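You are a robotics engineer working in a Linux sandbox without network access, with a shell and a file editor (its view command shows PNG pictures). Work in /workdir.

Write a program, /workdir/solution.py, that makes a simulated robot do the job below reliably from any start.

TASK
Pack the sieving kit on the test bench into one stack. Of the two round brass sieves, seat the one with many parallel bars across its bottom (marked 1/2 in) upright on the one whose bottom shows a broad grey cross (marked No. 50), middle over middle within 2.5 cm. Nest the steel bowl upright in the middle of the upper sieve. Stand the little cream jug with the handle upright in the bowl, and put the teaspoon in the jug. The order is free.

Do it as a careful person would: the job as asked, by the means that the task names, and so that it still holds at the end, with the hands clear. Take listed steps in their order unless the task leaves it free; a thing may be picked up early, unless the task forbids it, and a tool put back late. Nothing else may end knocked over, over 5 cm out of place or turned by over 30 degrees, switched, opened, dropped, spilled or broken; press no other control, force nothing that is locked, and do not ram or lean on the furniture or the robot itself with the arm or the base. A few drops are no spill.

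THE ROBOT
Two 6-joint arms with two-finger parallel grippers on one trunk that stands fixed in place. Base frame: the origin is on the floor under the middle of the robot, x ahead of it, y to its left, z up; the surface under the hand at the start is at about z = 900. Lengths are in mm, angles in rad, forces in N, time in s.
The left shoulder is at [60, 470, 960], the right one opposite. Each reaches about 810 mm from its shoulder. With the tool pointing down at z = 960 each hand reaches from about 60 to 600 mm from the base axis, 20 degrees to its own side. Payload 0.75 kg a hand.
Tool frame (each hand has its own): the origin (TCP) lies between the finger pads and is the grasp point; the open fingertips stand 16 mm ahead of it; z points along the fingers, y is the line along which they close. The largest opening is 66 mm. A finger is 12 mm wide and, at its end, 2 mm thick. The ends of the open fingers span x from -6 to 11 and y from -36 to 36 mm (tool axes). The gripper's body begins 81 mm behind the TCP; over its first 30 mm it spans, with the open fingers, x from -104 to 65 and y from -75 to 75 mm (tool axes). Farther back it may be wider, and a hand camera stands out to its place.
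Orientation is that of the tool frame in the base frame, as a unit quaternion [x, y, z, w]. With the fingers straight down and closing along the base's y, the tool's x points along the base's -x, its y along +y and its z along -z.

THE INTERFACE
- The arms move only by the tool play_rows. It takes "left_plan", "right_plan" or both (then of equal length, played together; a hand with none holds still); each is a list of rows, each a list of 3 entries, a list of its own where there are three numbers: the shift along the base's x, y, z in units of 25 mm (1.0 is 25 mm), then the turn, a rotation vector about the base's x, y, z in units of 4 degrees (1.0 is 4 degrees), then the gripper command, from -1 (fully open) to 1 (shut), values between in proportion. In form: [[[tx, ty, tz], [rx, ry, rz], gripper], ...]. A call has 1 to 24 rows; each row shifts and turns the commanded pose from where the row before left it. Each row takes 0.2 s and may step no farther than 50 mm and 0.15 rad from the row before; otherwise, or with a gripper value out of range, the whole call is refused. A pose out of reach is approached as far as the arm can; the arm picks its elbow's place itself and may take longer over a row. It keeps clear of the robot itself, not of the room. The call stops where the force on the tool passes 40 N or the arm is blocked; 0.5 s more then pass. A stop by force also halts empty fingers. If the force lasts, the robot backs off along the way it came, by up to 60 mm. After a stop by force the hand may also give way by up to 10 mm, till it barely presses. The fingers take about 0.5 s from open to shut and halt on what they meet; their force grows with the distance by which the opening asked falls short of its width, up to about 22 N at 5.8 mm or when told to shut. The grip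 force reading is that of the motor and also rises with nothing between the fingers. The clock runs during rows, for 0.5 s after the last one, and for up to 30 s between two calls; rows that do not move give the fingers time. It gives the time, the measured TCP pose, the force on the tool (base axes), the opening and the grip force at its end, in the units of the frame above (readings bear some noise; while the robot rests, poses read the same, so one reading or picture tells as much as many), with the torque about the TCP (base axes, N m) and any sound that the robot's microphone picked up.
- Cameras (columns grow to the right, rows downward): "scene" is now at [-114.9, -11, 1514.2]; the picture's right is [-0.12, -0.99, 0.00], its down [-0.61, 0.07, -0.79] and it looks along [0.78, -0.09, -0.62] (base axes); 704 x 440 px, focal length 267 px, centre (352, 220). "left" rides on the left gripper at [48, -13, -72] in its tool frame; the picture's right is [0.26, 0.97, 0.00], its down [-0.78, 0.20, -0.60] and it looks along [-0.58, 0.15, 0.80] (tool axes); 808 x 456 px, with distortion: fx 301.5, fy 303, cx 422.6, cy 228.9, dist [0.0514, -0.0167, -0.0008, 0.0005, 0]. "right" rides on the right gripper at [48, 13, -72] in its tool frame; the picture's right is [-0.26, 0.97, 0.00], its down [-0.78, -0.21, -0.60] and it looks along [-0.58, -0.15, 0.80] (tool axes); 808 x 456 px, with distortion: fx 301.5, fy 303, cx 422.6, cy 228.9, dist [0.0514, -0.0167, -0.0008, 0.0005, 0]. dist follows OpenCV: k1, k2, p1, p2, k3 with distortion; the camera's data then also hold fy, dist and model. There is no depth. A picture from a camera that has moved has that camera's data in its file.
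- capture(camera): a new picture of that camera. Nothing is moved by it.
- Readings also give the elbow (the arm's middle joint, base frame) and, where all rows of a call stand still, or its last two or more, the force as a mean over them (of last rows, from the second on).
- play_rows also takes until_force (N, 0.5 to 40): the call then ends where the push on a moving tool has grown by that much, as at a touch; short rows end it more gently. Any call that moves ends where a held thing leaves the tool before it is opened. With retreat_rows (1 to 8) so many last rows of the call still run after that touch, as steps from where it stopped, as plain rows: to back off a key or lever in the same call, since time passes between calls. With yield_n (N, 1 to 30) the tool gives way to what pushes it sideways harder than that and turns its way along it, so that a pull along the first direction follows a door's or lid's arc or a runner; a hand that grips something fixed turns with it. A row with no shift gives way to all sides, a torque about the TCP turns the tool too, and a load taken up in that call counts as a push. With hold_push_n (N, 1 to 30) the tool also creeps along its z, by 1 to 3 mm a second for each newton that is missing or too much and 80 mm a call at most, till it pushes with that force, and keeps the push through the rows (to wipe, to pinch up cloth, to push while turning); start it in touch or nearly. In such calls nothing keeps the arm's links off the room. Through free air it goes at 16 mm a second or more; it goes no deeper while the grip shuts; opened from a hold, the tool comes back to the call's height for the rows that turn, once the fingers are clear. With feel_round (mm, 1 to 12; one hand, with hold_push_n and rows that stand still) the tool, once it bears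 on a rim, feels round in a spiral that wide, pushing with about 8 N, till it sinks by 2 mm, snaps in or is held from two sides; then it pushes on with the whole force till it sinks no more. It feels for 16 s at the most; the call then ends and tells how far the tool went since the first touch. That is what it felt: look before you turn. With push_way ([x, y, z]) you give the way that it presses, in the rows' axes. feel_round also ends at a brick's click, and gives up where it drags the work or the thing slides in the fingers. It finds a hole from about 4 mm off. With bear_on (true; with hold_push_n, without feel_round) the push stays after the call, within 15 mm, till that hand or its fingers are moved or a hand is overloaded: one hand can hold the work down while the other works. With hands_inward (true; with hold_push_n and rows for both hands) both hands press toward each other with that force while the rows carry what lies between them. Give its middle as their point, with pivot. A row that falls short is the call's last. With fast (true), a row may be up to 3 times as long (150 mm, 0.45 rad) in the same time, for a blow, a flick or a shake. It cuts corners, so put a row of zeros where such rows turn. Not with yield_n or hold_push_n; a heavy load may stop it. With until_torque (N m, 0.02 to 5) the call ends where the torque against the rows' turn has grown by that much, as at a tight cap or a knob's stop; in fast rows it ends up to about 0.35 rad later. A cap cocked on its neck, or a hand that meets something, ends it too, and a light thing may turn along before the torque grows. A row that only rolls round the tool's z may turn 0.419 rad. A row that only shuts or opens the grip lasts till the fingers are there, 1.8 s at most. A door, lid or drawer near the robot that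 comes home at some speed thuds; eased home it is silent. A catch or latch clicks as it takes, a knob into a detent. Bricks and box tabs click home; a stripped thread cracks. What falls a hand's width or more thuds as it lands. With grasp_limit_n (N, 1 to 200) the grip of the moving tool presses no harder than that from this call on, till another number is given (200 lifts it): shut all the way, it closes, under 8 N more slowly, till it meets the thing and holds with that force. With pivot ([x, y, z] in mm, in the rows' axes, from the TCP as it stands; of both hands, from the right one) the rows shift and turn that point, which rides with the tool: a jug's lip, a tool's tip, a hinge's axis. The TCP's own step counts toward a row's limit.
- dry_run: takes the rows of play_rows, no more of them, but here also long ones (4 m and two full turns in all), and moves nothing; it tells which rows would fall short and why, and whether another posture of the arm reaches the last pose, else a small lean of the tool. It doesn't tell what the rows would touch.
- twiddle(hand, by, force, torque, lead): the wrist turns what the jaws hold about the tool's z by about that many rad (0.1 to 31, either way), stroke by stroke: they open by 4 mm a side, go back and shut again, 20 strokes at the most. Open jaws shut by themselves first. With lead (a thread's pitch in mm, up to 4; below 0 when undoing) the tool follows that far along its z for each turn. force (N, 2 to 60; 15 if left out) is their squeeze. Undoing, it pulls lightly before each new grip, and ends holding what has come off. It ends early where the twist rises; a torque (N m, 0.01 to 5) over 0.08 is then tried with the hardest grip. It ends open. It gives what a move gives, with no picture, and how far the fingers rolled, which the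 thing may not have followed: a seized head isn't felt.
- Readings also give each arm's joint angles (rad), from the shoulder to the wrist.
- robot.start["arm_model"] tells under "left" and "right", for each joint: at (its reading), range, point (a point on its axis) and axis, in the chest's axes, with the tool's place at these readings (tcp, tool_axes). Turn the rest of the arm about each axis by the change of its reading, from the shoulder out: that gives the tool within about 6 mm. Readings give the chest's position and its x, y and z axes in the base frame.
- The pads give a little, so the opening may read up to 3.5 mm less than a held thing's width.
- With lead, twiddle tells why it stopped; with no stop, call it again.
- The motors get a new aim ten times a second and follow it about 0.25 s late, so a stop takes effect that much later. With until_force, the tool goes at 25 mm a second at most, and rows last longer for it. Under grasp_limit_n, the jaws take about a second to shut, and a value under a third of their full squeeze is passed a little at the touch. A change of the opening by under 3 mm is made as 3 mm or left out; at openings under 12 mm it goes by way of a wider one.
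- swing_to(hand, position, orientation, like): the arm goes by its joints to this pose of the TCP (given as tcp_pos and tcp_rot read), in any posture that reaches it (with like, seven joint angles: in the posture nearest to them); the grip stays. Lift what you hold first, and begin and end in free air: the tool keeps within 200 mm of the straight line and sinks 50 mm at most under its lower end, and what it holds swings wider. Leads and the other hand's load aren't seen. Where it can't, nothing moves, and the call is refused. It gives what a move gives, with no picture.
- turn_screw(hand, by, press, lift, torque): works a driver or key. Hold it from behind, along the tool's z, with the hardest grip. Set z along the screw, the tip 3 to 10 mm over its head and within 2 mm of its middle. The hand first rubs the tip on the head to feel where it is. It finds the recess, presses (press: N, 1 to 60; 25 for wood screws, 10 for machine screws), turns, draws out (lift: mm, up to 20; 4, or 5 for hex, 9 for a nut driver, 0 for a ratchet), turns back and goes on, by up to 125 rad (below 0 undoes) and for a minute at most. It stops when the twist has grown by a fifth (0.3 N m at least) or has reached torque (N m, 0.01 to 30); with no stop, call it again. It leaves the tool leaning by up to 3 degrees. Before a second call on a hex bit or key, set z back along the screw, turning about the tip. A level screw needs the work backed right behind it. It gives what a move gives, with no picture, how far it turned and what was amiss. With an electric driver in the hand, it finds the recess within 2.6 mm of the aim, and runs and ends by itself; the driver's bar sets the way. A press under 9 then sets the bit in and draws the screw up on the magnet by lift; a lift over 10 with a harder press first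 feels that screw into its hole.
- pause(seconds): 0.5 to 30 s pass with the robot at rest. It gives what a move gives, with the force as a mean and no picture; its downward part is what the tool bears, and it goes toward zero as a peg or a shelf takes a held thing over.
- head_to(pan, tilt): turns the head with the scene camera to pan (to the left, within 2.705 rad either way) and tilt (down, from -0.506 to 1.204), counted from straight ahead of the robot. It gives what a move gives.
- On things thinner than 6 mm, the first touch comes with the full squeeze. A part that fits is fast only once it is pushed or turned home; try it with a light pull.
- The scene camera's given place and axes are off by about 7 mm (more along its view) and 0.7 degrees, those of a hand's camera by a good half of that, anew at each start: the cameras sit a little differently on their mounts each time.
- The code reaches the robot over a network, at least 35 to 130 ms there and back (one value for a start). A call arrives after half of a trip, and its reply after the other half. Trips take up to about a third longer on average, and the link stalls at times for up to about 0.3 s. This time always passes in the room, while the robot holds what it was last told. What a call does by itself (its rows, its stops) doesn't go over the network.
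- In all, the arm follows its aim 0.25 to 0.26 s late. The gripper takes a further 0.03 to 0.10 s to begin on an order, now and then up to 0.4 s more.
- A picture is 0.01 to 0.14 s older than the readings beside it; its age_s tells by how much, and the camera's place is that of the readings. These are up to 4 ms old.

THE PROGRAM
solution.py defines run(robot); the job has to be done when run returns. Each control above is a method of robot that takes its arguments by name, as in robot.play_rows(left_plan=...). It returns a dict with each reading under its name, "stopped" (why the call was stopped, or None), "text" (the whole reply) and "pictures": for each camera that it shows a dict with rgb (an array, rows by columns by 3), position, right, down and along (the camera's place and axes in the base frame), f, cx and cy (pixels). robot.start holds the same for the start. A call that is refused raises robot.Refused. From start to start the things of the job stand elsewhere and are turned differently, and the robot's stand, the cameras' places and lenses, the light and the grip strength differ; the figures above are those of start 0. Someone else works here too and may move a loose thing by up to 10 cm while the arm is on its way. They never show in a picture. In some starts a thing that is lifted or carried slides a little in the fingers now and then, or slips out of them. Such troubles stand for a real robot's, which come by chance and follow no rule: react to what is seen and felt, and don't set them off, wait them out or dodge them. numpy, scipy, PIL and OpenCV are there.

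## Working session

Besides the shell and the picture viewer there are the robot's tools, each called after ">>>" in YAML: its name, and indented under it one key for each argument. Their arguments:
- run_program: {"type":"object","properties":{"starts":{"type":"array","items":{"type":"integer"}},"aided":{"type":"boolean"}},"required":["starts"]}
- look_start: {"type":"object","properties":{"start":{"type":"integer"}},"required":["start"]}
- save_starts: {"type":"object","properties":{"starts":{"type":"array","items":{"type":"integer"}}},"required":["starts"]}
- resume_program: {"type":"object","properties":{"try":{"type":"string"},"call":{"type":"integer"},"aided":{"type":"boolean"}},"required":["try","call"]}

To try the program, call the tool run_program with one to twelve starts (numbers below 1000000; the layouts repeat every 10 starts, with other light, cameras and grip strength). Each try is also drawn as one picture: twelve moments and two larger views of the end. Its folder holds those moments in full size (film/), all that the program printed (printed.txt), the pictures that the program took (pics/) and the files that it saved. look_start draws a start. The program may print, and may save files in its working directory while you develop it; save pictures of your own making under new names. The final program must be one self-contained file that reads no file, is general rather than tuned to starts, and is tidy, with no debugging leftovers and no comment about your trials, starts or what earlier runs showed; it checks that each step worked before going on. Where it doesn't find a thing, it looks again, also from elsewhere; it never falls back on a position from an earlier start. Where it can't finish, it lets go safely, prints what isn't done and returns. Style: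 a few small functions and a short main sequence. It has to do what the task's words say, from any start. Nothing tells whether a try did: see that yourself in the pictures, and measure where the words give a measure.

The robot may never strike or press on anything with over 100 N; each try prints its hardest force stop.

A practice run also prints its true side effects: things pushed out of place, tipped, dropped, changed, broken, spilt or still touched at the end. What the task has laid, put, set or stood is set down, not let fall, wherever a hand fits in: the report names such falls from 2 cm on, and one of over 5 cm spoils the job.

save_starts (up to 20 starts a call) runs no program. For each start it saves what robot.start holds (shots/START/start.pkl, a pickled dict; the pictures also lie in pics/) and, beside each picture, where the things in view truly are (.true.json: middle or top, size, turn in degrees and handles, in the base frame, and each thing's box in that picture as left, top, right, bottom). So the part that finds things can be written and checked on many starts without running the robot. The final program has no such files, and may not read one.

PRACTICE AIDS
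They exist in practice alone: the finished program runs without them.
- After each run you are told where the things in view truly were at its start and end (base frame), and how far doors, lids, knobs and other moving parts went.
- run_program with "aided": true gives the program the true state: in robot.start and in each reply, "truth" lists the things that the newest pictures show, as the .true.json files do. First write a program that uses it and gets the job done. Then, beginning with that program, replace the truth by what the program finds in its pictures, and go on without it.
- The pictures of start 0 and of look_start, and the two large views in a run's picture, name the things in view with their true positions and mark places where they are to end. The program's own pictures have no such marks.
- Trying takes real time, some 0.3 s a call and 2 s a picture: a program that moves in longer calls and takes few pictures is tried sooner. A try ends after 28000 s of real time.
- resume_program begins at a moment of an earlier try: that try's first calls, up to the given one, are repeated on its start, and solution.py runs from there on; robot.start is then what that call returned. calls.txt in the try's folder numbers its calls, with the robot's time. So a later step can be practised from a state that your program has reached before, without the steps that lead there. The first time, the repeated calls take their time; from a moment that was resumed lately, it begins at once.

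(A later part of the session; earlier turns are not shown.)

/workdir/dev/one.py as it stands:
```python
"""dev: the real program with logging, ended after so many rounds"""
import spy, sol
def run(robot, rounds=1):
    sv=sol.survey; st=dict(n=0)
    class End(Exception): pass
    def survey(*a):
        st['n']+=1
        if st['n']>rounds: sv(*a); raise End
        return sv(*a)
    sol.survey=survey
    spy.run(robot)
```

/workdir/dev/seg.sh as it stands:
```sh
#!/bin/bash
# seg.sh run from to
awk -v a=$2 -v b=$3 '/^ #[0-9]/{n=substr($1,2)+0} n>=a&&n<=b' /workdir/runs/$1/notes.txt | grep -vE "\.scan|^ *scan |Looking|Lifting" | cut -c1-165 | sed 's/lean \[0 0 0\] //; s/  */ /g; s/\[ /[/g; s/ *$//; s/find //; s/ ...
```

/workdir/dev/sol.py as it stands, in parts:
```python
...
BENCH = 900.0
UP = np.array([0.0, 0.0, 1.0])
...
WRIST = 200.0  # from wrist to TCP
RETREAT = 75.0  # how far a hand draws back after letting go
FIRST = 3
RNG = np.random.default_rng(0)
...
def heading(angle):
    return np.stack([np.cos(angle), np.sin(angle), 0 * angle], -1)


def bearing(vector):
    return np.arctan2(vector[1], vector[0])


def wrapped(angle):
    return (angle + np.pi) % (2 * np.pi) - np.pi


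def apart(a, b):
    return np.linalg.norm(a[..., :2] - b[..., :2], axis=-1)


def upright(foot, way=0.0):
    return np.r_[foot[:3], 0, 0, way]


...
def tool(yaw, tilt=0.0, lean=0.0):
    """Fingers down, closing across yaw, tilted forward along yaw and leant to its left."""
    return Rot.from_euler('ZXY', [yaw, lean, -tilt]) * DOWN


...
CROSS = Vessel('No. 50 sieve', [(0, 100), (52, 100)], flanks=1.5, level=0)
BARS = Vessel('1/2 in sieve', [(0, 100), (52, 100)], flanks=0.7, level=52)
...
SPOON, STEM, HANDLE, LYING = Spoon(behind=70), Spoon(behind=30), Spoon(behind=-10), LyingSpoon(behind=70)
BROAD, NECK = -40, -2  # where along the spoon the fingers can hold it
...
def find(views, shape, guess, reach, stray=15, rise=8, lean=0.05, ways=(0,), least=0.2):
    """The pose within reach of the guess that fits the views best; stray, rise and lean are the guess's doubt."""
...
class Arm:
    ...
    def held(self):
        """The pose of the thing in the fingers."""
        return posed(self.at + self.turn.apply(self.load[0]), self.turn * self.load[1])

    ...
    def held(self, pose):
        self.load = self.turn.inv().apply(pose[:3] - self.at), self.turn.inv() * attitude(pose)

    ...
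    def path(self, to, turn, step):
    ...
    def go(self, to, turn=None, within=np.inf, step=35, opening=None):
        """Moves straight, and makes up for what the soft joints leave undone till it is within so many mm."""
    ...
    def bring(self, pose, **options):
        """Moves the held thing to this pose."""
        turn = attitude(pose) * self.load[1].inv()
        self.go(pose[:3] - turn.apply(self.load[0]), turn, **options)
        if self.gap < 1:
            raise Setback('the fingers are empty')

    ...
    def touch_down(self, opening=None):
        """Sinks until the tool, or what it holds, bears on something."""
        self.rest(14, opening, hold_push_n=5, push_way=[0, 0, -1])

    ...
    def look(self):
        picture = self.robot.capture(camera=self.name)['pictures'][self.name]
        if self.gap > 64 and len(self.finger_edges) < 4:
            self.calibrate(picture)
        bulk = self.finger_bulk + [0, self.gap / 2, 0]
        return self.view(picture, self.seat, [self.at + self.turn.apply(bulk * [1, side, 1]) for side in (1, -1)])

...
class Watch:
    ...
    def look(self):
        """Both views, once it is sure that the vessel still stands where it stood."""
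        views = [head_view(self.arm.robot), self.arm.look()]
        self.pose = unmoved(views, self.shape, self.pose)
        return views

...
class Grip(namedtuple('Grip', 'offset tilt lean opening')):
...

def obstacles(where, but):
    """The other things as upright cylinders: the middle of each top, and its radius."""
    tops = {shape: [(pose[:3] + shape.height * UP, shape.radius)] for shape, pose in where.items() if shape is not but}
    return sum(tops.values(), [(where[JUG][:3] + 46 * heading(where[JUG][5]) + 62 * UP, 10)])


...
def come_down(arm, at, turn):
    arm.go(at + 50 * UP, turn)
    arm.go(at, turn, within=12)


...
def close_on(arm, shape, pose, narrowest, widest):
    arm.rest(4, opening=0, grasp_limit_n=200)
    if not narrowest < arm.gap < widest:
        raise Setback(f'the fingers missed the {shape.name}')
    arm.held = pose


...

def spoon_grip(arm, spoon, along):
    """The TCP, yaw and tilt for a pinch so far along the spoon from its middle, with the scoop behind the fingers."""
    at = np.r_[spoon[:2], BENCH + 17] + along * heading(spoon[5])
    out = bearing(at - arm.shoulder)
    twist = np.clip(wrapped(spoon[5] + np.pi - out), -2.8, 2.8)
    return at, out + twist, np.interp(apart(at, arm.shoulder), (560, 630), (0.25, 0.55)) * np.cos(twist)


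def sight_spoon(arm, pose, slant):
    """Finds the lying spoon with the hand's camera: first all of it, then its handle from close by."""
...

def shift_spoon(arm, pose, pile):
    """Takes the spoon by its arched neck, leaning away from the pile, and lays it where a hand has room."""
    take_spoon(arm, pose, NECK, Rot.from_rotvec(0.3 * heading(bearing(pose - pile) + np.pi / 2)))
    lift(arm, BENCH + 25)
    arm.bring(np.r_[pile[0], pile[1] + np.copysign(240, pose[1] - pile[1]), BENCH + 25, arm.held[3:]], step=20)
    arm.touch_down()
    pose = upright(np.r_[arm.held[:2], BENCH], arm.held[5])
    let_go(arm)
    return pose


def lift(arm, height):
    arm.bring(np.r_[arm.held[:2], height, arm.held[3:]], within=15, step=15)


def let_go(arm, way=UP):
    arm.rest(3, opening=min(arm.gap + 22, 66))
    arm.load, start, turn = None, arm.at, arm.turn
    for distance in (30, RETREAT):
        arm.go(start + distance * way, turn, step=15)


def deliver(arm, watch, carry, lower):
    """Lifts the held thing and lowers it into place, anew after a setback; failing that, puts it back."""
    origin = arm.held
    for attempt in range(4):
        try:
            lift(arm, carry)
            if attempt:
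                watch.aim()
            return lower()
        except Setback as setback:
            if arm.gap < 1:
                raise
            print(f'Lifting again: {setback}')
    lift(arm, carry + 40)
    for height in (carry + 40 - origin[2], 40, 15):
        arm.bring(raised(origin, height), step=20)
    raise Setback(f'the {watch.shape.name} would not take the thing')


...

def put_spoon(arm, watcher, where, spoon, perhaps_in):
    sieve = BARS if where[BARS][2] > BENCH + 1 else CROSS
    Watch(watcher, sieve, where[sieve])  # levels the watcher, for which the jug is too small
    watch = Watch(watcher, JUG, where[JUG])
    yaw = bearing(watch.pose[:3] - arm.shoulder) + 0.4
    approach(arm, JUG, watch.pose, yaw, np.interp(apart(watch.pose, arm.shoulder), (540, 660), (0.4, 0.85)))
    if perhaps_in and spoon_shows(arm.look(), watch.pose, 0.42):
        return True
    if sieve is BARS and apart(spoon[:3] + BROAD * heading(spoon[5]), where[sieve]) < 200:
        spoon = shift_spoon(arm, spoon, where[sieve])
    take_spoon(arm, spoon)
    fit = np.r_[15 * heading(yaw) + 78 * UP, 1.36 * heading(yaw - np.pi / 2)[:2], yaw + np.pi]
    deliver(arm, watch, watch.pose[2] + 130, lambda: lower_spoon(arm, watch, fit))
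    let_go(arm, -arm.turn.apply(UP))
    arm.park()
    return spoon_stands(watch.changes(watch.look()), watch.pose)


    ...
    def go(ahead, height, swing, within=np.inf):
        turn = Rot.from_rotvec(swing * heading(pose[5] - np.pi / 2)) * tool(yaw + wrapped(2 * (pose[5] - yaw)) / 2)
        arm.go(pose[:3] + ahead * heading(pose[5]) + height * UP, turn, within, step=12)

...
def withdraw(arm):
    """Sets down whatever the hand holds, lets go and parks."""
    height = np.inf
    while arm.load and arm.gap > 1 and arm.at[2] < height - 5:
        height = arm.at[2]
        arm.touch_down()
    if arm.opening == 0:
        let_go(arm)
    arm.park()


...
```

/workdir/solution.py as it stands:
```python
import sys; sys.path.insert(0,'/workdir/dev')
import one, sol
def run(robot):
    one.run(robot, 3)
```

>>> resume_program:
  try: "070_start235"
  call: 196
  aided: true

```text
start 235: the program ran to its end; ended at 458 s after 144 calls; force stops 0; side effects: none; picture: runs/072_start235/film.png
truly, at the start (base frame, mm): test sieve middle [427.0, 200.0, 926.0], turned -90.0 degrees; test sieve middle [423.0, -19.0, 926.0], turned -89.0 degrees; weighing bowl middle [388.0, -403.0, 930.0], turned 41.0 degrees; creamer jug middle [412.0, -250.0, 937.0], turned 0.0 degrees; teaspoon middle [445.0, -174.0, 907.0], turned 171.0 degrees; pan of damp stone middle [410.0, 440.0, 952.0], turned -87.0 degrees; pan of damp stone middle [410.0, 440.0, 917.0], turned -90.0 degrees; tin of asphalt binder middle [410.0, 610.0, 927.0], turned 0.0 degrees; sample cup middle [560.0, 440.0, 955.0], turned 0.0 degrees; asphalt core middle [410.0, 720.0, 931.0], turned 0.0 degrees; sample oven door middle [495.0, 773.0, 1137.0], turned to 0.0 degrees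 (shut 0.0, open 110.0); bench balance tare key middle [549.0, -455.0, 938.0], slid to -0.0 (shut 0.0, open 3.0); gauge plunger middle [655.0, -100.0, 1093.0], slid to -0.0 (shut 0.0, open 75.0); bench balance middle [660.0, -390.0, 929.0], turned -90.0 degrees
truly, at the end (base frame, mm): test sieve middle [400.0, -75.0, 978.0], turned -117.0 degrees; test sieve middle [423.0, -19.0, 926.0], turned -89.0 degrees; weighing bowl middle [402.0, -74.0, 986.0], turned 126.0 degrees; creamer jug middle [410.0, -66.0, 997.0], turned 31.0 degrees; teaspoon middle [406.0, -52.0, 1028.0], turned -111.0 degrees; pan of damp stone middle [410.0, 440.0, 952.0], turned -87.0 degrees; pan of damp stone middle [410.0, 440.0, 917.0], turned -90.0 degrees; tin of asphalt binder middle [410.0, 610.0, 927.0], turned 0.0 degrees; asphalt core middle [410.0, 720.0, 931.0], turned 0.0 degrees; sample cup middle [560.0, 440.0, 955.0], turned 0.0 degrees; sample oven power switch middle [506.0, 665.0, 957.0], turned to -12.0 degrees (shut -12.0, open 12.0); bench balance tare key middle [549.0, -455.0, 938.0], slid to -0.0 (shut 0.0, open 3.0); sample oven door middle [495.0, 773.0, 1137.0], turned to 0.0 degrees (shut 0.0, open 110.0)
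truly, parts that move: sample oven door turns from 0 (shut) to 110 (open) degrees: 0 at the start, 0 to 0 on the way, 0 at the end; bench balance tare key slides from 0 (shut) to 3 (open) mm: -0 at the start, -0 to -0 on the way, -0 at the end; gauge plunger slides from 0 (shut) to 75 (open) mm: -0 at the start, -0 to -0 on the way, -0 at the end; sample oven power switch turns from -12 (shut) to 12 (open) degrees: -12 at the start, -12 to -12 on the way, -12 at the end; hot plate dial turns from 0 (shut) to 140 (open) degrees: 0 at the start, 0 to 0 on the way, 0 at the end; bags drawer slides from 0 (shut) to 368 (open) mm: 0 at the start, 0 to 0 on the way, 0 at the end; discs drawer slides from 0 (shut) to 368 (open) mm: 0 at the start, 0 to 0 on the way, 0 at the end
one.run.<locals>.End
['#36 the teaspoon is not to be seen', '#67 ng left the tool; the commanded pose is now the measured one', '#139 the jug has been moved']
```

>>> resume_program:
  try: "070_start234"
  call: 227
  aided: true

```text
start 234: the program ran to its end; ended at 436 s after 89 calls; force stops 0; side effects: none; picture: runs/073_start234/film.png
truly, at the start (base frame, mm): test sieve middle [530.0, 260.0, 926.0], turned 0.0 degrees; test sieve middle [496.0, 23.0, 926.0], turned -87.0 degrees; weighing bowl middle [545.0, -297.0, 930.0], turned 0.0 degrees; creamer jug middle [512.0, -200.0, 937.0], turned 0.0 degrees; teaspoon middle [469.0, -138.0, 907.0], turned 180.0 degrees; pan of damp stone middle [510.0, 490.0, 952.0], turned -87.0 degrees; pan of damp stone middle [510.0, 490.0, 917.0], turned -90.0 degrees; tin of asphalt binder middle [510.0, 660.0, 927.0], turned 0.0 degrees; sample cup middle [660.0, 490.0, 955.0], turned 0.0 degrees; asphalt core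 middle [510.0, 770.0, 931.0], turned 0.0 degrees; sample oven power switch middle [606.0, 715.0, 957.0], turned to -12.0 degrees (shut -12.0, open 12.0)
truly, at the end (base frame, mm): test sieve middle [472.0, -51.0, 978.0], turned -28.0 degrees; test sieve middle [496.0, 23.0, 926.0], turned -87.0 degrees; weighing bowl middle [470.0, -69.0, 986.0], turned 10.0 degrees; creamer jug middle [476.0, -79.0, 997.0], turned 42.0 degrees; teaspoon middle [480.0, -83.0, 1024.0], turned -154.0 degrees; pan of damp stone middle [510.0, 490.0, 952.0], turned -87.0 degrees; pan of damp stone middle [510.0, 490.0, 917.0], turned -90.0 degrees; tin of asphalt binder middle [510.0, 660.0, 927.0], turned 0.0 degrees
truly, parts that move: sample oven power switch turns from -12 (shut) to 12 (open) degrees: -12 at the start, -12 to -12 on the way, -12 at the end; hot plate dial turns from 0 (shut) to 140 (open) degrees: 0 at the start, 0 to 0 on the way, 0 at the end; gauge plunger slides from 0 (shut) to 75 (open) mm: -0 at the start, -0 to -0 on the way, -0 at the end; bench balance tare key slides from 0 (shut) to 3 (open) mm: -0 at the start, -0 to -0 on the way, -0 at the end; bags drawer slides from 0 (shut) to 368 (open) mm: 0 at the start, 0 to 0 on the way, 0 at the end; discs drawer slides from 0 (shut) to 368 (open) mm: 0 at the start, 0 to 0 on the way, 0 at the end
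one.run.<locals>.End
['#66 the jug has been moved', '#75 the jug is not to be seen', '#84 the jug is not to be seen']
```

```bash
cd /workdir; cp dev/sol_v11.py solution.py; dev/seg.sh 073_start234 0 68
```

```text
== survey []
 scan_spoon (486, -161, 225)
== put_spoon [right, left]
 #3 l d [45 -245 -29] at [293 229 1129] F [-6 7 -8] gap 65.5
 [s4] 1/2 in sieve q0.59 [489 22 952] d[0 0 0] ERR [-6 2 0] true [495 20 952] tilt 0 yaw -28.0
 [l5] 1/2 in sieve q0.66 [493 17 951] d[4 -5 -1] lean [-1 -1 0] ERR [-2 -3 -1] true [495 20 952] tilt 0 yaw -28.0
 shift [-2. 1. 8.] skew [1.3 0.6 0. ]
 #6 l d [9 -7 -7] at [301 219 1127] F [-1 -2 6] gap 65.5
 [s7] jug q0.58 [494 23 958] d[-1 0 0] ERR [-3 1 -2] true [497 23 960] tilt 0 yaw 15.0
 [l8] jug q0.50 [492 22 960] d[-3 -1 2] ERR [-5 0 1] true [497 23 960] tilt 0 yaw 15.0
 shift [1. 2. 5.] skew [1.3 0.6 0. ]
 #9 r d [211 409 -36] at [458 -63 1131] F [-16 -12 -8] gap 65.9
 #10 r d [9 2 -48] at [468 -59 1089] F [2 2 8] gap 65.9
 [s11] jug q0.58 [495 24 958] d[0 1 0] ERR [-2 2 -2] true [497 23 960] tilt 0 yaw 15.0
 [r12] jug q0.54 [496 17 970] d[1 -6 12] lean [2 1 0] ERR [-1 -5 10] true [497 23 960] tilt 0 yaw 15.0
 shift [-3. 11. -9.] skew [-2.3 -0.5 0. ]
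== shift_spoon [right]
== take_spoon [right]
 #13 r d [-55 -217 -51] at [417 -274 1028] F [14 5 1] gap 65.9
 #14 r d [-5 -2 -39] at [409 -279 1000] F [4 1 7] gap 65.9
 [r15] teaspoon q0.31 [488 -158 898] d[2 3 -2] lean [0 0 222] ERR [1 3 -2] true [487 -161 907] tilt 13 yaw -140.0
 #16 r d [111 136 12] at [518 -145 1004] F [-19 -11 -7] gap 28.1
 #17 r d [2 3 -43] at [523 -141 967] F [5 2 7] gap 28.1
 #18 r d [-3 -1 -6] at [521 -142 961] F [4 1 6] gap 28.1
 [r19] teaspoon q0.75 [482 -158 900] d[-6 0 0] lean [0 0 222] ERR [-5 3 0] true [487 -161 907] tilt 13 yaw -140.0
 #20 r d [-32 -23 -12] at [486 -162 927] F [18 10 -1] gap 24.2
 #21 r d [3 -3 21] at [489 -165 947] F [15 8 -2] gap 24.2
 #22 r d [0 1 -9] at [490 -166 943] F [16 8 1] gap 24.2
 #23 r PUSH 3.4s [0 0 0] at [491 -166 924] F [5 0 16] gap 23.8
 #24 r d [-2 1 0] at [491 -166 924] F [-10 -6 4] gap 24.2
 #25 r PUSH 3.6s [0 0 0] at [491 -167 924] F [-2 -3 12] gap 13.7
 #26 r d [0 0 0] at [491 -166 922] F [-3 -4 9] gap 5.1
 #27 r d [0 0 27] at [486 -168 926] F [-8 -6 -6] gap 5.1
 #28 r d [6 2 24] at [490 -164 937] F [0 0 -10] gap 5.1
 #29 r d [3 -62 12] at [497 -224 958] F [18 8 -2] gap 5.1
 #30 r PUSH 3.4s [0 0 0] at [495 -224 934] F [2 1 6] gap 5.1
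== let_go [right]
 #31 r d [0 0 0] at [495 -224 933] F [3 1 6] gap 26.9
 #32 r d [0 0 30] at [493 -226 941] F [-2 0 -10] gap 26.9
 #33 r d [2 2 68] at [499 -223 1007] F [1 0 -9] gap 26.9
== take_spoon [right]
 #34 r d [-80 -72 64] at [424 -292 1083] F [15 6 5] gap 26.9
 #35 r d [-5 -3 -62] at [416 -297 1029] F [8 4 6] gap 26.9
 [r36] teaspoon q0.23 [491 -212 896] d[0 3 -4] lean [0 0 -136] ERR [-3 7 -4] true [494 -219 907] tilt 13 yaw -135.0
 #37 r d [107 102 -17] at [518 -196 1010] F [-18 -11 -7] gap 26.9
 #38 r d [5 2 -49] at [525 -192 966] F [4 2 7] gap 26.9
 [r39] teaspoon q0.76 [487 -214 900] d[-5 -2 0] lean [0 0 -133] ERR [-7 5 0] true [494 -219 907] tilt 13 yaw -135.0
 #40 r d [-5 1 -18] at [519 -193 947] F [5 3 8] gap 24.2
 #41 r d [0 2 -9] at [521 -192 939] F [3 1 7] gap 24.2
 #42 r PUSH 3.4s [0 0 0] at [520 -192 920] F [-1 -1 8] gap 24.2
 #43 r d [-1 1 0] at [520 -192 920] F [-1 -2 8] gap 24.2
 #44 r PUSH 3.6s [0 0 0] at [519 -191 919] F [-6 -3 6] gap 14.4
 #45 r d [0 0 0] at [520 -191 920] F [1 1 9] gap 6.6
 #46 r d [0 0 194] at [521 -190 1107] F [-18 -10 -10] gap 1.2
 #47 r d [-22 209 96] at [500 19 1200] F [-10 -8 -1] gap 1.2
 [s48, l49] jug q0.53 [495 24 958] d[0 1 0] ERR [-2 1 -2] true [497 23 960] tilt 0 yaw 15.0
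 pinched [s48, l49] teaspoon q0.33 [492 38 1144] d[-8 2 -4] lean [68 -24 -109] ERR [1 3 -9] true [489 29 1155] tilt 99 yaw -138.0
 #50 r d [7 -5 -17] at [504 16 1190] F [2 3 6] gap 1.2
 #51 r d [3 -2 -7] at [507 13 1184] F [2 4 8] gap 1.2
 [s52, l53] jug q0.53 [495 24 958] d[0 0 0] ERR [-2 1 -1] true [497 23 960] tilt 0 yaw 15.0
 pinched [s52, l53] teaspoon q0.37 [499 38 1126] d[-1 0 -3] lean [73 -28 -110] ERR [0 2 -11] true [496 29 1138] tilt 99 yaw -150.0
 #54 r d [2 0 -5] at [510 12 1171] F [-18 -12 -2] gap 1.2
 #55 r d [0 1 8] at [510 13 1180] F [-10 -6 1] gap 1.2
 #56 r d [0 0 -26] at [510 13 1159] F [3 3 6] gap 1.2
 #57 r d [0 0 -36] at [509 14 1124] F [4 3 5] gap 1.2
 #58 r d [1 0 -30] at [509 12 1099] F [3 5 8] gap 1.2
 [s59, l60] jug q0.50 [495 24 958] d[0 0 0] ERR [-2 1 -2] true [497 23 960] tilt 0 yaw 15.0
 [s59, l60] teaspoon q0.38 [498 35 1034] d[-2 -2 -7] lean [77 -26 -110] ERR [-1 1 -18] true [496 28 1053] tilt 101 yaw -153.0
== let_go [right]
 #61 r d [0 0 0] at [510 11 1097] F [6 4 6] gap 23.4
 #62 r d [-8 -29 -5] at [502 -12 1078] F [17 15 1] gap 23.4
 #63 r d [-12 -49 7] at [493 -60 1079] F [17 14 -3] gap 23.4
 #64 r d [-243 -410 81] at [245 -475 1180] F [-8 1 -14] gap 65.9
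 [s65, l66] jug q0.35 [463 -87 958] d[-32 -111 0] ERR [-3 1 -1] true [466 -88 960] tilt 0 yaw 42.0
!! SETBACK (the jug has been moved,)
== survey []
 #67 l d [-53 252 38] at [252 469 1160] F [-2 -1 -9] gap 65.5
 scan_spoon (356, 374, 265)
== put_spoon [left, right]
```

```bash
cd /workdir; dev/seg.sh 072_start235 13 40;  dev/seg.sh 072_start235 52 68; dev/seg.sh 072_start235 112 140
```

```text
 #13 r d [-26 -231 -44] at [377 -298 1059] F [13 4 5] gap 66.1
 #14 r d [1 0 -56] at [375 -299 1013] F [1 0 6] gap 66.1
 [r15] teaspoon q0.30 [465 -190 897] d[7 7 -3] lean [0 0 212] ERR [11 12 -3] true [454 -202 907] tilt 5 yaw -146.0
 #16 r d [122 119 -2] at [494 -184 1002] F [-15 -8 -5] gap 28.1
 #17 r d [3 4 -41] at [500 -179 968] F [4 1 7] gap 28.1
 #18 r d [-3 -1 -7] at [497 -179 960] F [4 2 8] gap 28.1
 [r19] teaspoon q0.67 [451 -191 900] d[-14 -1 0] lean [0 0 211] ERR [-3 11 0] true [454 -202 907] tilt 5 yaw -146.0
 #20 r d [-36 -16 -12] at [464 -194 931] F [17 8 -1] gap 24.1
 #21 r d [-2 0 17] at [462 -194 948] F [16 9 -1] gap 24.1
 #22 r d [-1 -1 -10] at [459 -195 942] F [15 8 1] gap 24.1
 #23 r PUSH 3.4s [0 0 0] at [460 -195 922] F [1 -1 15] gap 23.5
 #24 r d [1 0 0] at [460 -194 922] F [-14 -8 7] gap 23.5
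 #25 r PUSH 3.6s [0 0 0] at [461 -195 920] F [-5 -4 11] gap 13.3
 #26 r d [0 0 0] at [461 -195 920] F [-12 -5 5] gap 4.9
 #27 r d [0 0 30] at [458 -197 928] F [-4 -2 -7] gap 2.0
 #28 r d [4 2 21] at [462 -195 944] F [-1 0 -10] gap 2.0
 #29 r d [-46 -71 5] at [419 -262 960] F [15 6 0] gap 1.7
 #30 r PUSH 3.4s [0 0 0] at [418 -264 930] F [2 1 6] gap 1.7
== let_go [right]
 #31 r d [0 0 0] at [418 -264 929] F [4 -1 7] gap 23.8
 #32 r d [0 0 30] at [414 -265 941] F [-1 0 -10] gap 23.8
 #33 r d [4 1 63] at [422 -265 1003] F [0 1 -10] gap 23.8
== take_spoon [right]
 #34 r d [-93 -54 67] at [335 -314 1082] F [10 4 6] gap 23.8
 #35 r d [-6 -4 -62] at [325 -321 1022] F [9 6 5] gap 23.8
!! SETBACK (the teaspoon is not to be seen,)
 [r36] teaspoon q0.02 [397 -272 897] d[-22 -19 -3] lean [0 0 -147] ERR [-15 -2 -3] true [412 -270 907] tilt 5 yaw -123.0
== survey []
 #37 l d [-8 271 34] at [249 468 1161] F [-7 0 -12] gap 65.5
 #38 r d [0 0 70] at [325 -320 1085] F [0 0 -8] gap 23.8
 #39 r d [-75 -150 75] at [249 -468 1167] F [-6 1 -11] gap 65.8
 scan_spoon (412, -263, 239)
== put_spoon [right, left]
 #54 r d [-41 -286 -32] at [358 -360 1088] F [13 3 5] gap 65.8
 #55 r d [3 1 -64] at [357 -363 1030] F [0 -1 6] gap 65.8
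 [r56] teaspoon q0.37 [419 -260 902] d[6 3 2] lean [0 0 235] ERR [7 10 2] true [412 -270 907] tilt 5 yaw -123.0
 #57 r d [82 124 -19] at [436 -242 1004] F [-13 -8 -6] gap 27.8
 #58 r d [3 3 -44] at [442 -235 966] F [4 1 6] gap 27.8
 #59 r d [-3 -4 -5] at [439 -237 957] F [5 4 5] gap 27.8
 [r60] teaspoon q0.68 [410 -261 900] d[-8 -1 0] lean [0 0 236] ERR [-2 9 0] true [412 -270 907] tilt 5 yaw -123.0
 #61 r d [-6 2 -9] at [434 -237 946] F [8 2 5] gap 23.8
 #62 r d [-1 2 -8] at [433 -235 942] F [4 2 7] gap 23.8
 #63 r PUSH 3.4s [0 0 0] at [433 -235 918] F [-2 -2 5] gap 23.5
 #64 r d [0 0 0] at [432 -235 918] F [-10 -7 0] gap 23.8
 #65 r PUSH 3.6s [0 0 0] at [432 -236 918] F [-9 -6 6] gap 13.6
 #66 r d [0 0 0] at [433 -236 918] F [0 -1 10] gap 7.2
 #67 r d [0 0 195] at [434 -234 1014] F [5 2 3] gap 0.0 the held thing left the tool; the commanded pose is now the
!! SETBACK (stopped in row 8 (right hand): the held thing left the tool; the commanded pose is now the measured one,)
== survey []
 #68 l d [-5 272 36] at [248 469 1161] F [-8 -1 -11] gap 65.5
== let_go [right]
 #112 r d [2 4 -52] at [443 -233 966] F [3 1 8] gap 27.3
 [r113] teaspoon q0.65 [413 -258 900] d[-11 0 0] lean [0 0 -121] ERR [-2 7 0] true [415 -265 907] tilt 5 yaw -119.0
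 #114 r d [-10 3 -18] at [433 -230 946] F [4 2 6] gap 24.1
 #115 r d [0 1 -8] at [434 -229 940] F [3 1 6] gap 24.1
 #116 r PUSH 3.4s [0 0 0] at [434 -229 918] F [-2 -3 5] gap 24.1
 #117 r d [-1 -1 0] at [434 -229 918] F [8 4 10] gap 24.1
 #118 r PUSH 3.4s [0 0 0] at [436 -230 918] F [9 2 11] gap 14.5
 #119 r d [0 0 0] at [435 -230 918] F [8 1 12] gap 7.2
 #120 r d [0 0 195] at [432 -227 1102] F [-13 -7 -10] gap 7.2
 #121 r d [-13 210 100] at [421 -20 1206] F [-3 -3 3] gap 7.0
 [s122, l123] jug q0.60 [420 -13 958] d[0 0 0] lean [0 0 35] ERR [3 9 -1] true [417 -22 960] tilt 0 yaw 27.0
 pinched [s122, l123] teaspoon q0.36 [428 6 1164] d[2 8 9] lean [75 -22 -104] ERR [3 10 -4] true [423 -11 1170] tilt 84 yaw -97.0
 #124 r d [-3 -5 -36] at [417 -22 1174] F [0 2 6] gap 7.0
 [s125, l126] jug q0.58 [420 -13 958] d[1 0 0] lean [0 0 35] ERR [4 9 -1] true [417 -22 960] tilt 0 yaw 27.0
 pinched [s125, l126] teaspoon q0.39 [421 6 1135] d[-1 2 3] lean [76 -23 -106] ERR [2 12 0] true [417 -13 1137] tilt 84 yaw -113.0
 #127 r d [4 -4 -14] at [420 -26 1160] F [1 3 4] gap 7.0
 #128 r d [1 -1 -26] at [421 -26 1133] F [1 3 6] gap 6.7
 #129 r d [0 0 -28] at [422 -27 1105] F [2 2 5] gap 6.7
 #130 r d [-1 0 -30] at [420 -28 1074] F [2 1 7] gap 6.7
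 [s131, l132] jug q0.50 [421 -14 958] d[0 0 0] lean [0 0 35] ERR [4 9 -1] true [417 -22 960] tilt 0 yaw 27.0
 [s131, l132] teaspoon q0.31 [423 -1 1036] d[-1 -1 1] lean [76 -21 -110] ERR [2 9 -5] true [419 -17 1042] tilt 83 yaw -118.0
== let_go [right]
 #133 r d [0 0 0] at [420 -28 1073] F [0 1 1] gap 28.7
 #134 r d [-8 -29 0] at [414 -51 1064] F [12 13 0] gap 28.7
 #135 r d [-13 -49 9] at [402 -103 1069] F [12 10 -3] gap 28.7
 #136 r d [0 0 21] at [400 -104 1084] F [0 -2 -10] gap 28.7
 #137 r d [-150 -366 76] at [246 -469 1180] F [-8 1 -12] gap 65.8
 [s138, l139] jug q0.42 [400 -65 958] d[-20 -51 0] lean [0 0 35] ERR [2 8 -1] true [398 -73 960] tilt 0 yaw 31.0
!! SETBACK (the jug has been moved,)
== survey []
 #140 l d [-3 272 36] at [251 471 1162] F [-8 -1 -12] gap 65.5
Traceback (most recent call last):
 File "/workdir/dev/spy.py", line 85, in run
 File "/workdir/dev/sol.py", line 921, in run
 File "/workdir/dev/spy.py", line 58, in g
 File "/workdir/dev/one.py", line 8, in survey
one.run.<locals>.End
```

```bash
cd /workdir; cat runs/*/notes.txt | grep -oE "gap [0-3]\.[0-9]( the held)?" | sort | uniq -c | tr '\n' ';'; echo; grep -B1 "fingers missed" runs/0[2-7]*/notes.txt | grep -oE "gap [0-9.]+" | sort | uniq -c | tr '\n' ';'
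```

```text
     28 gap 0.0;     12 gap 0.0 the held;      5 gap 0.7;      9 gap 1.2;      2 gap 1.4;      8 gap 1.6;      4 gap 1.7;     11 gap 2.0;     25 gap 2.2;     65 gap 2.3;     19 gap 2.4;     39 gap 2.5;     24 gap 2.6;     21 gap 2.7;     13 gap 2.8;     26 gap 2.9;     10 gap 3.0;     16 gap 3.1;     14 gap 3.2;     44 gap 3.4;     79 gap 3.5;     55 gap 3.6;     37 gap 3.7;     32 gap 3.8;     37 gap 3.9;
      4 gap 0.0;      2 gap 1.4;      1 gap 65.0;
```

```bash
cd /workdir/dev; python3 - <<'E'
s=open('sol.py').read()
def rep(old,new,n=1):
    global s
    assert s.count(old)==n,(old,s.count(old)); s=s.replace(old,new)
a=s.index('def spoon_grip('); b=s.index('def lift(')
s=s[:a]+'''def sight_spoon(arm, pose, pinch):
    """Finds the lying spoon with the hand's camera: first all of it, then its handle from close by."""
    at, turn = pinch.pose(arm, pose, gain=1.7)
    come_down(arm, pose[:3] - turn.apply([-48, 0, 143]), turn)
    pose = find([arm.look()], LYING, pose, 108, rise=4, lean=0.01, ways=np.radians(np.arange(-16, 17, 4)), least=0.12)
    at, turn = pinch._replace(along=BROAD).pose(arm, pose)
    arm.go(at + 85 * UP, turn, opening=28)
    arm.go(at + 35 * UP, turn, within=6, step=15)
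    across = heading(pose[5] + np.pi / 2)
    flat = upright(np.r_[pose[:2], BENCH], pose[5])
    seen = find([arm.look()], HANDLE, flat, 12, stray=6, rise=0.5, lean=0.001, least=0.45)
    return upright(pose[:3] + across * ((seen - pose)[:3] @ across), seen[5])


def take_spoon(arm, pose, pinch):
    at, turn = pinch.pose(arm, sight_spoon(arm, pose, pinch))
    if apart(at, arm.at) > 20:
        arm.go(at + 50 * UP, turn)
    arm.go(at + 22 * UP, turn, within=4, opening=24)
    arm.go(at + 12 * UP, turn)
    arm.touch_down()
    arm.go(np.r_[at[:2], arm.at[2]], turn)
    arm.touch_down(opening=14)  # narrower, in case a finger rests on the spoon's neighbour
    yaw = arm.yaw(at, turn)
    pose = upright(arm.at + pinch.along * heading(yaw) - 16 * UP, yaw + np.pi)
    close_on(arm, SPOON, pose, 4 if pinch.along == BROAD else EMPTY, 11)


'''+s[b:]
rep('''def obstacles(where, but):''','''class Pinch(namedtuple('Pinch', 'along most slant', defaults=(BROAD, np.inf, Rot.identity()))):
    """How a hand takes the spoon, with the scoop behind the fingers: where, with what tilt at most, and how slanted."""

    def pose(self, arm, spoon, gain=1):
        at = np.r_[spoon[:2], BENCH + 17] + self.along * heading(spoon[5])
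        out = bearing(at - arm.shoulder)
        twist = np.clip(wrapped(spoon[5] + np.pi - out), -2.8, 2.8)
        tilt = np.interp(apart(at, arm.shoulder), (560, 630), (0.25, 0.55)) * np.cos(twist)
        return at, self.slant * tool(out + twist, gain * min(tilt, self.most))


def obstacles(where, but):''')
rep('''def put_spoon(arm, watcher, where, spoon, perhaps_in):
    sieve = BARS if where[BARS][2] > BENCH + 1 else CROSS
''','''def shift_spoon(arm, pose, pile):
    """Takes the spoon by its arched neck, leaning away from the pile, and lays it where a hand has room."""
    take_spoon(arm, pose, Pinch(NECK, slant=Rot.from_rotvec(0.3 * heading(bearing(pose - pile) + np.pi / 2))))
    lift(arm, BENCH + 25)
    arm.bring(np.r_[pile[0], pile[1] + np.copysign(260, arm.shoulder[1]), BENCH + 25, arm.held[3:]], step=20)
    arm.touch_down()
    let_go(arm)


def put_spoon(arm, watcher, where, spoon, perhaps_in):
    """Gives whether the spoon is in the jug. A jug on the stack asks for a steep pinch, to keep the camera off it."""
    piled = where[BARS][2] > BENCH + 1
    sieve, pinch = (BARS, Pinch(most=0)) if piled else (CROSS, Pinch())
''')
rep('''    if sieve is BARS and apart(spoon[:3] + BROAD * heading(spoon[5]), where[sieve]) < 200:
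        spoon = shift_spoon(arm, spoon, where[sieve])
    take_spoon(arm, spoon)
''','''    at, _ = pinch.pose(arm, spoon)
    if piled and (apart(at, where[sieve]) < 195 or apart(at, arm.shoulder) > 560):
        shift_spoon(arm, spoon, where[sieve])
        return False
    take_spoon(arm, spoon, pinch)
''')
rep("    let_go(arm, -arm.turn.apply(UP))\n","    let_go(arm)\n")
rep("def let_go(arm, way=UP):","def let_go(arm):")
rep("start + distance * way","start + distance * UP")
rep("self.gap < 1:","self.gap < EMPTY:"); rep("arm.gap < 1:","arm.gap < EMPTY:"); rep("arm.gap > 1 and","arm.gap > EMPTY and")
rep("RETREAT = 75.0  # how far a hand draws back after letting go\n","RETREAT = 75.0  # how far a hand rises after letting go\nEMPTY = 0.5  # shut fingers read less than this\n")
open('sol.py','w').write(s)
E
awk 'length>120' sol.py; cd ..; cat > solution.py <<'E'
import sys; sys.path.insert(0,'/workdir/dev')
import one, sol
def run(robot):
    one.run(robot, 5)
E
```

```text
(no output)
```

>>> resume_program:
  try: "070_start235"
  call: 196
  aided: true

```text
start 235: the program ran to its end; ended at 381 s after 88 calls; force stops 0; side effects: none; picture: runs/074_start235/film.png
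truly, at the start (base frame, mm): test sieve middle [427.0, 200.0, 926.0], turned -90.0 degrees; test sieve middle [423.0, -19.0, 926.0], turned -89.0 degrees; weighing bowl middle [388.0, -403.0, 930.0], turned 41.0 degrees; creamer jug middle [412.0, -250.0, 937.0], turned 0.0 degrees; teaspoon middle [445.0, -174.0, 907.0], turned 171.0 degrees; pan of damp stone middle [410.0, 440.0, 952.0], turned -87.0 degrees; pan of damp stone middle [410.0, 440.0, 917.0], turned -90.0 degrees; tin of asphalt binder middle [410.0, 610.0, 927.0], turned 0.0 degrees; sample cup middle [560.0, 440.0, 955.0], turned 0.0 degrees; asphalt core middle [410.0, 720.0, 931.0], turned 0.0 degrees; sample oven door middle [495.0, 773.0, 1137.0], turned to 0.0 degrees (shut 0.0, open 110.0); bench balance tare key middle [549.0, -455.0, 938.0], slid to -0.0 (shut 0.0, open 3.0); gauge plunger middle [655.0, -100.0, 1093.0], slid to -0.0 (shut 0.0, open 75.0); bench balance middle [660.0, -390.0, 929.0], turned -90.0 degrees
truly, at the end (base frame, mm): test sieve middle [419.0, -24.0, 978.0], turned -121.0 degrees; test sieve middle [423.0, -19.0, 926.0], turned -89.0 degrees; weighing bowl middle [421.0, -24.0, 986.0], turned 122.0 degrees; creamer jug middle [429.0, -16.0, 997.0], turned 27.0 degrees; teaspoon middle [425.0, -8.0, 1022.0], turned -109.0 degrees; pan of damp stone middle [410.0, 440.0, 952.0], turned -87.0 degrees; pan of damp stone middle [410.0, 440.0, 917.0], turned -90.0 degrees; tin of asphalt binder middle [410.0, 610.0, 927.0], turned 0.0 degrees; asphalt core middle [410.0, 720.0, 931.0], turned 0.0 degrees; sample cup middle [560.0, 440.0, 955.0], turned 0.0 degrees; sample oven power switch middle [506.0, 665.0, 957.0], turned to -12.0 degrees (shut -12.0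, open 12.0); bench balance tare key middle [549.0, -455.0, 938.0], slid to -0.0 (shut 0.0, open 3.0); sample oven door middle [495.0, 773.0, 1137.0], turned to 0.0 degrees (shut 0.0, open 110.0)
truly, parts that move: sample oven door turns from 0 (shut) to 110 (open) degrees: 0 at the start, 0 to 0 on the way, 0 at the end; bench balance tare key slides from 0 (shut) to 3 (open) mm: -0 at the start, -0 to -0 on the way, -0 at the end; gauge plunger slides from 0 (shut) to 75 (open) mm: -0 at the start, -0 to -0 on the way, -0 at the end; sample oven power switch turns from -12 (shut) to 12 (open) degrees: -12 at the start, -12 to -12 on the way, -12 at the end; hot plate dial turns from 0 (shut) to 140 (open) degrees: 0 at the start, 0 to 0 on the way, 0 at the end; bags drawer slides from 0 (shut) to 368 (open) mm: 0 at the start, 0 to 0 on the way, 0 at the end; discs drawer slides from 0 (shut) to 368 (open) mm: 0 at the start, 0 to 0 on the way, 0 at the end
```

>>> resume_program:
  try: "070_start234"
  call: 227
  aided: true

```text
start 234: the program ran to its end; ended at 435 s after 92 calls; force stops 0; side effects: none; picture: runs/075_start234/film.png
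truly, at the start (base frame, mm): test sieve middle [530.0, 260.0, 926.0], turned 0.0 degrees; test sieve middle [496.0, 23.0, 926.0], turned -87.0 degrees; weighing bowl middle [545.0, -297.0, 930.0], turned 0.0 degrees; creamer jug middle [512.0, -200.0, 937.0], turned 0.0 degrees; teaspoon middle [469.0, -138.0, 907.0], turned 180.0 degrees; pan of damp stone middle [510.0, 490.0, 952.0], turned -87.0 degrees; pan of damp stone middle [510.0, 490.0, 917.0], turned -90.0 degrees; tin of asphalt binder middle [510.0, 660.0, 927.0], turned 0.0 degrees; sample cup middle [660.0, 490.0, 955.0], turned 0.0 degrees; asphalt core middle [510.0, 770.0, 931.0], turned 0.0 degrees; sample oven power switch middle [606.0, 715.0, 957.0], turned to -12.0 degrees (shut -12.0, open 12.0)
truly, at the end (base frame, mm): test sieve middle [495.0, 20.0, 978.0], turned -28.0 degrees; test sieve middle [496.0, 23.0, 926.0], turned -87.0 degrees; weighing bowl middle [502.0, 23.0, 986.0], turned 13.0 degrees; creamer jug middle [510.0, 26.0, 997.0], turned 15.0 degrees; teaspoon middle [500.0, 45.0, 1028.0], turned -110.0 degrees; pan of damp stone middle [510.0, 490.0, 952.0], turned -87.0 degrees; pan of damp stone middle [510.0, 490.0, 917.0], turned -90.0 degrees; tin of asphalt binder middle [510.0, 660.0, 927.0], turned 0.0 degrees
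truly, parts that move: sample oven power switch turns from -12 (shut) to 12 (open) degrees: -12 at the start, -12 to -12 on the way, -12 at the end; hot plate dial turns from 0 (shut) to 140 (open) degrees: 0 at the start, 0 to 0 on the way, 0 at the end; gauge plunger slides from 0 (shut) to 75 (open) mm: -0 at the start, -0 to -0 on the way, -0 at the end; bench balance tare key slides from 0 (shut) to 3 (open) mm: -0 at the start, -0 to -0 on the way, -0 at the end; bags drawer slides from 0 (shut) to 368 (open) mm: 0 at the start, 0 to 0 on the way, 0 at the end; discs drawer slides from 0 (shut) to 368 (open) mm: 0 at the start, 0 to 0 on the way, 0 at the end
```

```bash
cd /workdir; dev/seg.sh 075_start234 13 33 | cut -c1-110; dev/seg.sh 075_start234 68 92 | cut -c1-130; cat > solution.py <<'E'
import sys; sys.path.insert(0,'/workdir/dev')
import spy, sol
sol.FIRST = 0
def run(robot):
    spy.run(robot)
E
```

```text
 #13 r d [-51 -216 -46] at [422 -272 1032] F [15 5 1] gap 65.9
 #14 r d [-6 -2 -39] at [412 -276 997] F [11 3 4] gap 65.9
 [r15] teaspoon q0.29 [488 -158 897] d[2 3 -3] lean [0 0 222] ERR [1 3 -3] true [487 -161 907] tilt 13 yaw -14
 #16 r d [108 134 13] at [517 -145 1009] F [-18 -10 -5] gap 28.1
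 #17 r d [4 3 -48] at [523 -140 968] F [5 2 7] gap 28.1
 #18 r d [-2 -3 -8] at [520 -142 960] F [4 2 6] gap 28.1
 [r19] teaspoon q0.75 [482 -158 900] d[-6 0 0] lean [0 0 222] ERR [-5 3 0] true [487 -161 907] tilt 13 yaw -14
 #20 r d [-31 -23 16] at [491 -162 956] F [17 11 -2] gap 28.1
 #21 r d [-2 -3 -8] at [487 -168 947] F [19 10 1] gap 24.2
 #22 r d [2 3 -9] at [490 -166 947] F [12 7 3] gap 24.2
 #23 r PUSH 3.4s [0 0 0] at [491 -166 925] F [6 0 15] gap 23.4
 #24 r d [-1 1 0] at [490 -165 925] F [-10 -4 4] gap 23.8
 #25 r PUSH 3.6s [0 0 0] at [491 -166 924] F [-2 -2 12] gap 13.7
 #26 r d [0 0 0] at [491 -166 923] F [-3 -4 8] gap 5.1
 #27 r d [0 0 26] at [486 -168 925] F [-9 -5 -5] gap 5.1
 #28 r d [5 2 24] at [492 -165 938] F [0 0 -9] gap 5.1
 #29 r d [1 -82 11] at [496 -244 959] F [18 8 -3] gap 5.1
 #30 r PUSH 3.3s [0 0 0] at [494 -245 935] F [2 1 6] gap 5.1
== let_go [right]
 #31 r d [0 0 0] at [494 -245 934] F [2 2 7] gap 26.9
 #32 r d [0 0 30] at [492 -246 941] F [-1 1 -10] gap 26.9
 #33 r d [2 2 68] at [499 -244 1008] F [0 0 -10] gap 26.9
== survey []
 #70 r d [2 -4 -19] at [502 19 1183] F [5 5 5] gap 7.0
 [s71, l72] jug q0.53 [495 24 958] d[0 0 0] ERR [-2 1 -1] true [497 23 960] tilt 0 yaw 15.0
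 pinched [s71, l72] teaspoon q0.35 [497 44 1133] d[-3 1 3] lean [75 -24 -107] ERR [-2 6 -4] true [497 32 1139] tilt 84 yaw -115.0
 #73 r d [3 -6 -12] at [507 15 1166] F [10 7 5] gap 7.0
 #74 r d [-1 -1 5] at [509 13 1162] F [14 10 2] gap 7.0
 #75 r d [-4 1 9] at [509 13 1163] F [9 8 -1] gap 7.0
 #76 r d [-4 1 8] at [506 16 1164] F [2 1 -7] gap 7.0
 #77 r d [-1 -2 -18] at [504 14 1150] F [21 16 0] gap 7.0
 #78 r d [2 -1 -34] at [501 12 1128] F [12 12 2] gap 7.0
 #79 r d [4 2 -42] at [501 12 1102] F [2 4 7] gap 7.0
 [s80, l81] jug q0.50 [495 24 958] d[0 0 0] ERR [-2 1 -1] true [497 23 960] tilt 0 yaw 15.0
 [s80, l81] teaspoon q0.27 [495 39 1058] d[-2 2 5] lean [77 -26 -103] ERR [-2 7 1] true [494 26 1058] tilt 85 yaw -115.0
== let_go [right]
 #82 r d [0 0 0] at [501 12 1101] F [3 2 6] gap 28.9
 #83 r d [0 0 30] at [503 14 1106] F [-5 -4 -8] gap 28.9
 #84 r d [-2 -2 69] at [506 15 1166] F [0 1 -9] gap 28.9
 #85 r d [-256 -485 -6] at [246 -477 1194] F [0 0 -11] gap 65.9
 [s86, l87] jug q0.49 [495 23 958] d[0 -1 0] ERR [-2 1 -1] true [497 23 960] tilt 0 yaw 15.0
 stands [s86, l87] teaspoon q0.46 [494 31 1025] lean [-123 39 72] ERR [-4 -8 -7] true [500 45 1028] tilt 68 yaw -110.0
== survey []
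 #88 l d [-52 252 37] at [252 468 1161] F [-2 -1 -9] gap 65.5
```

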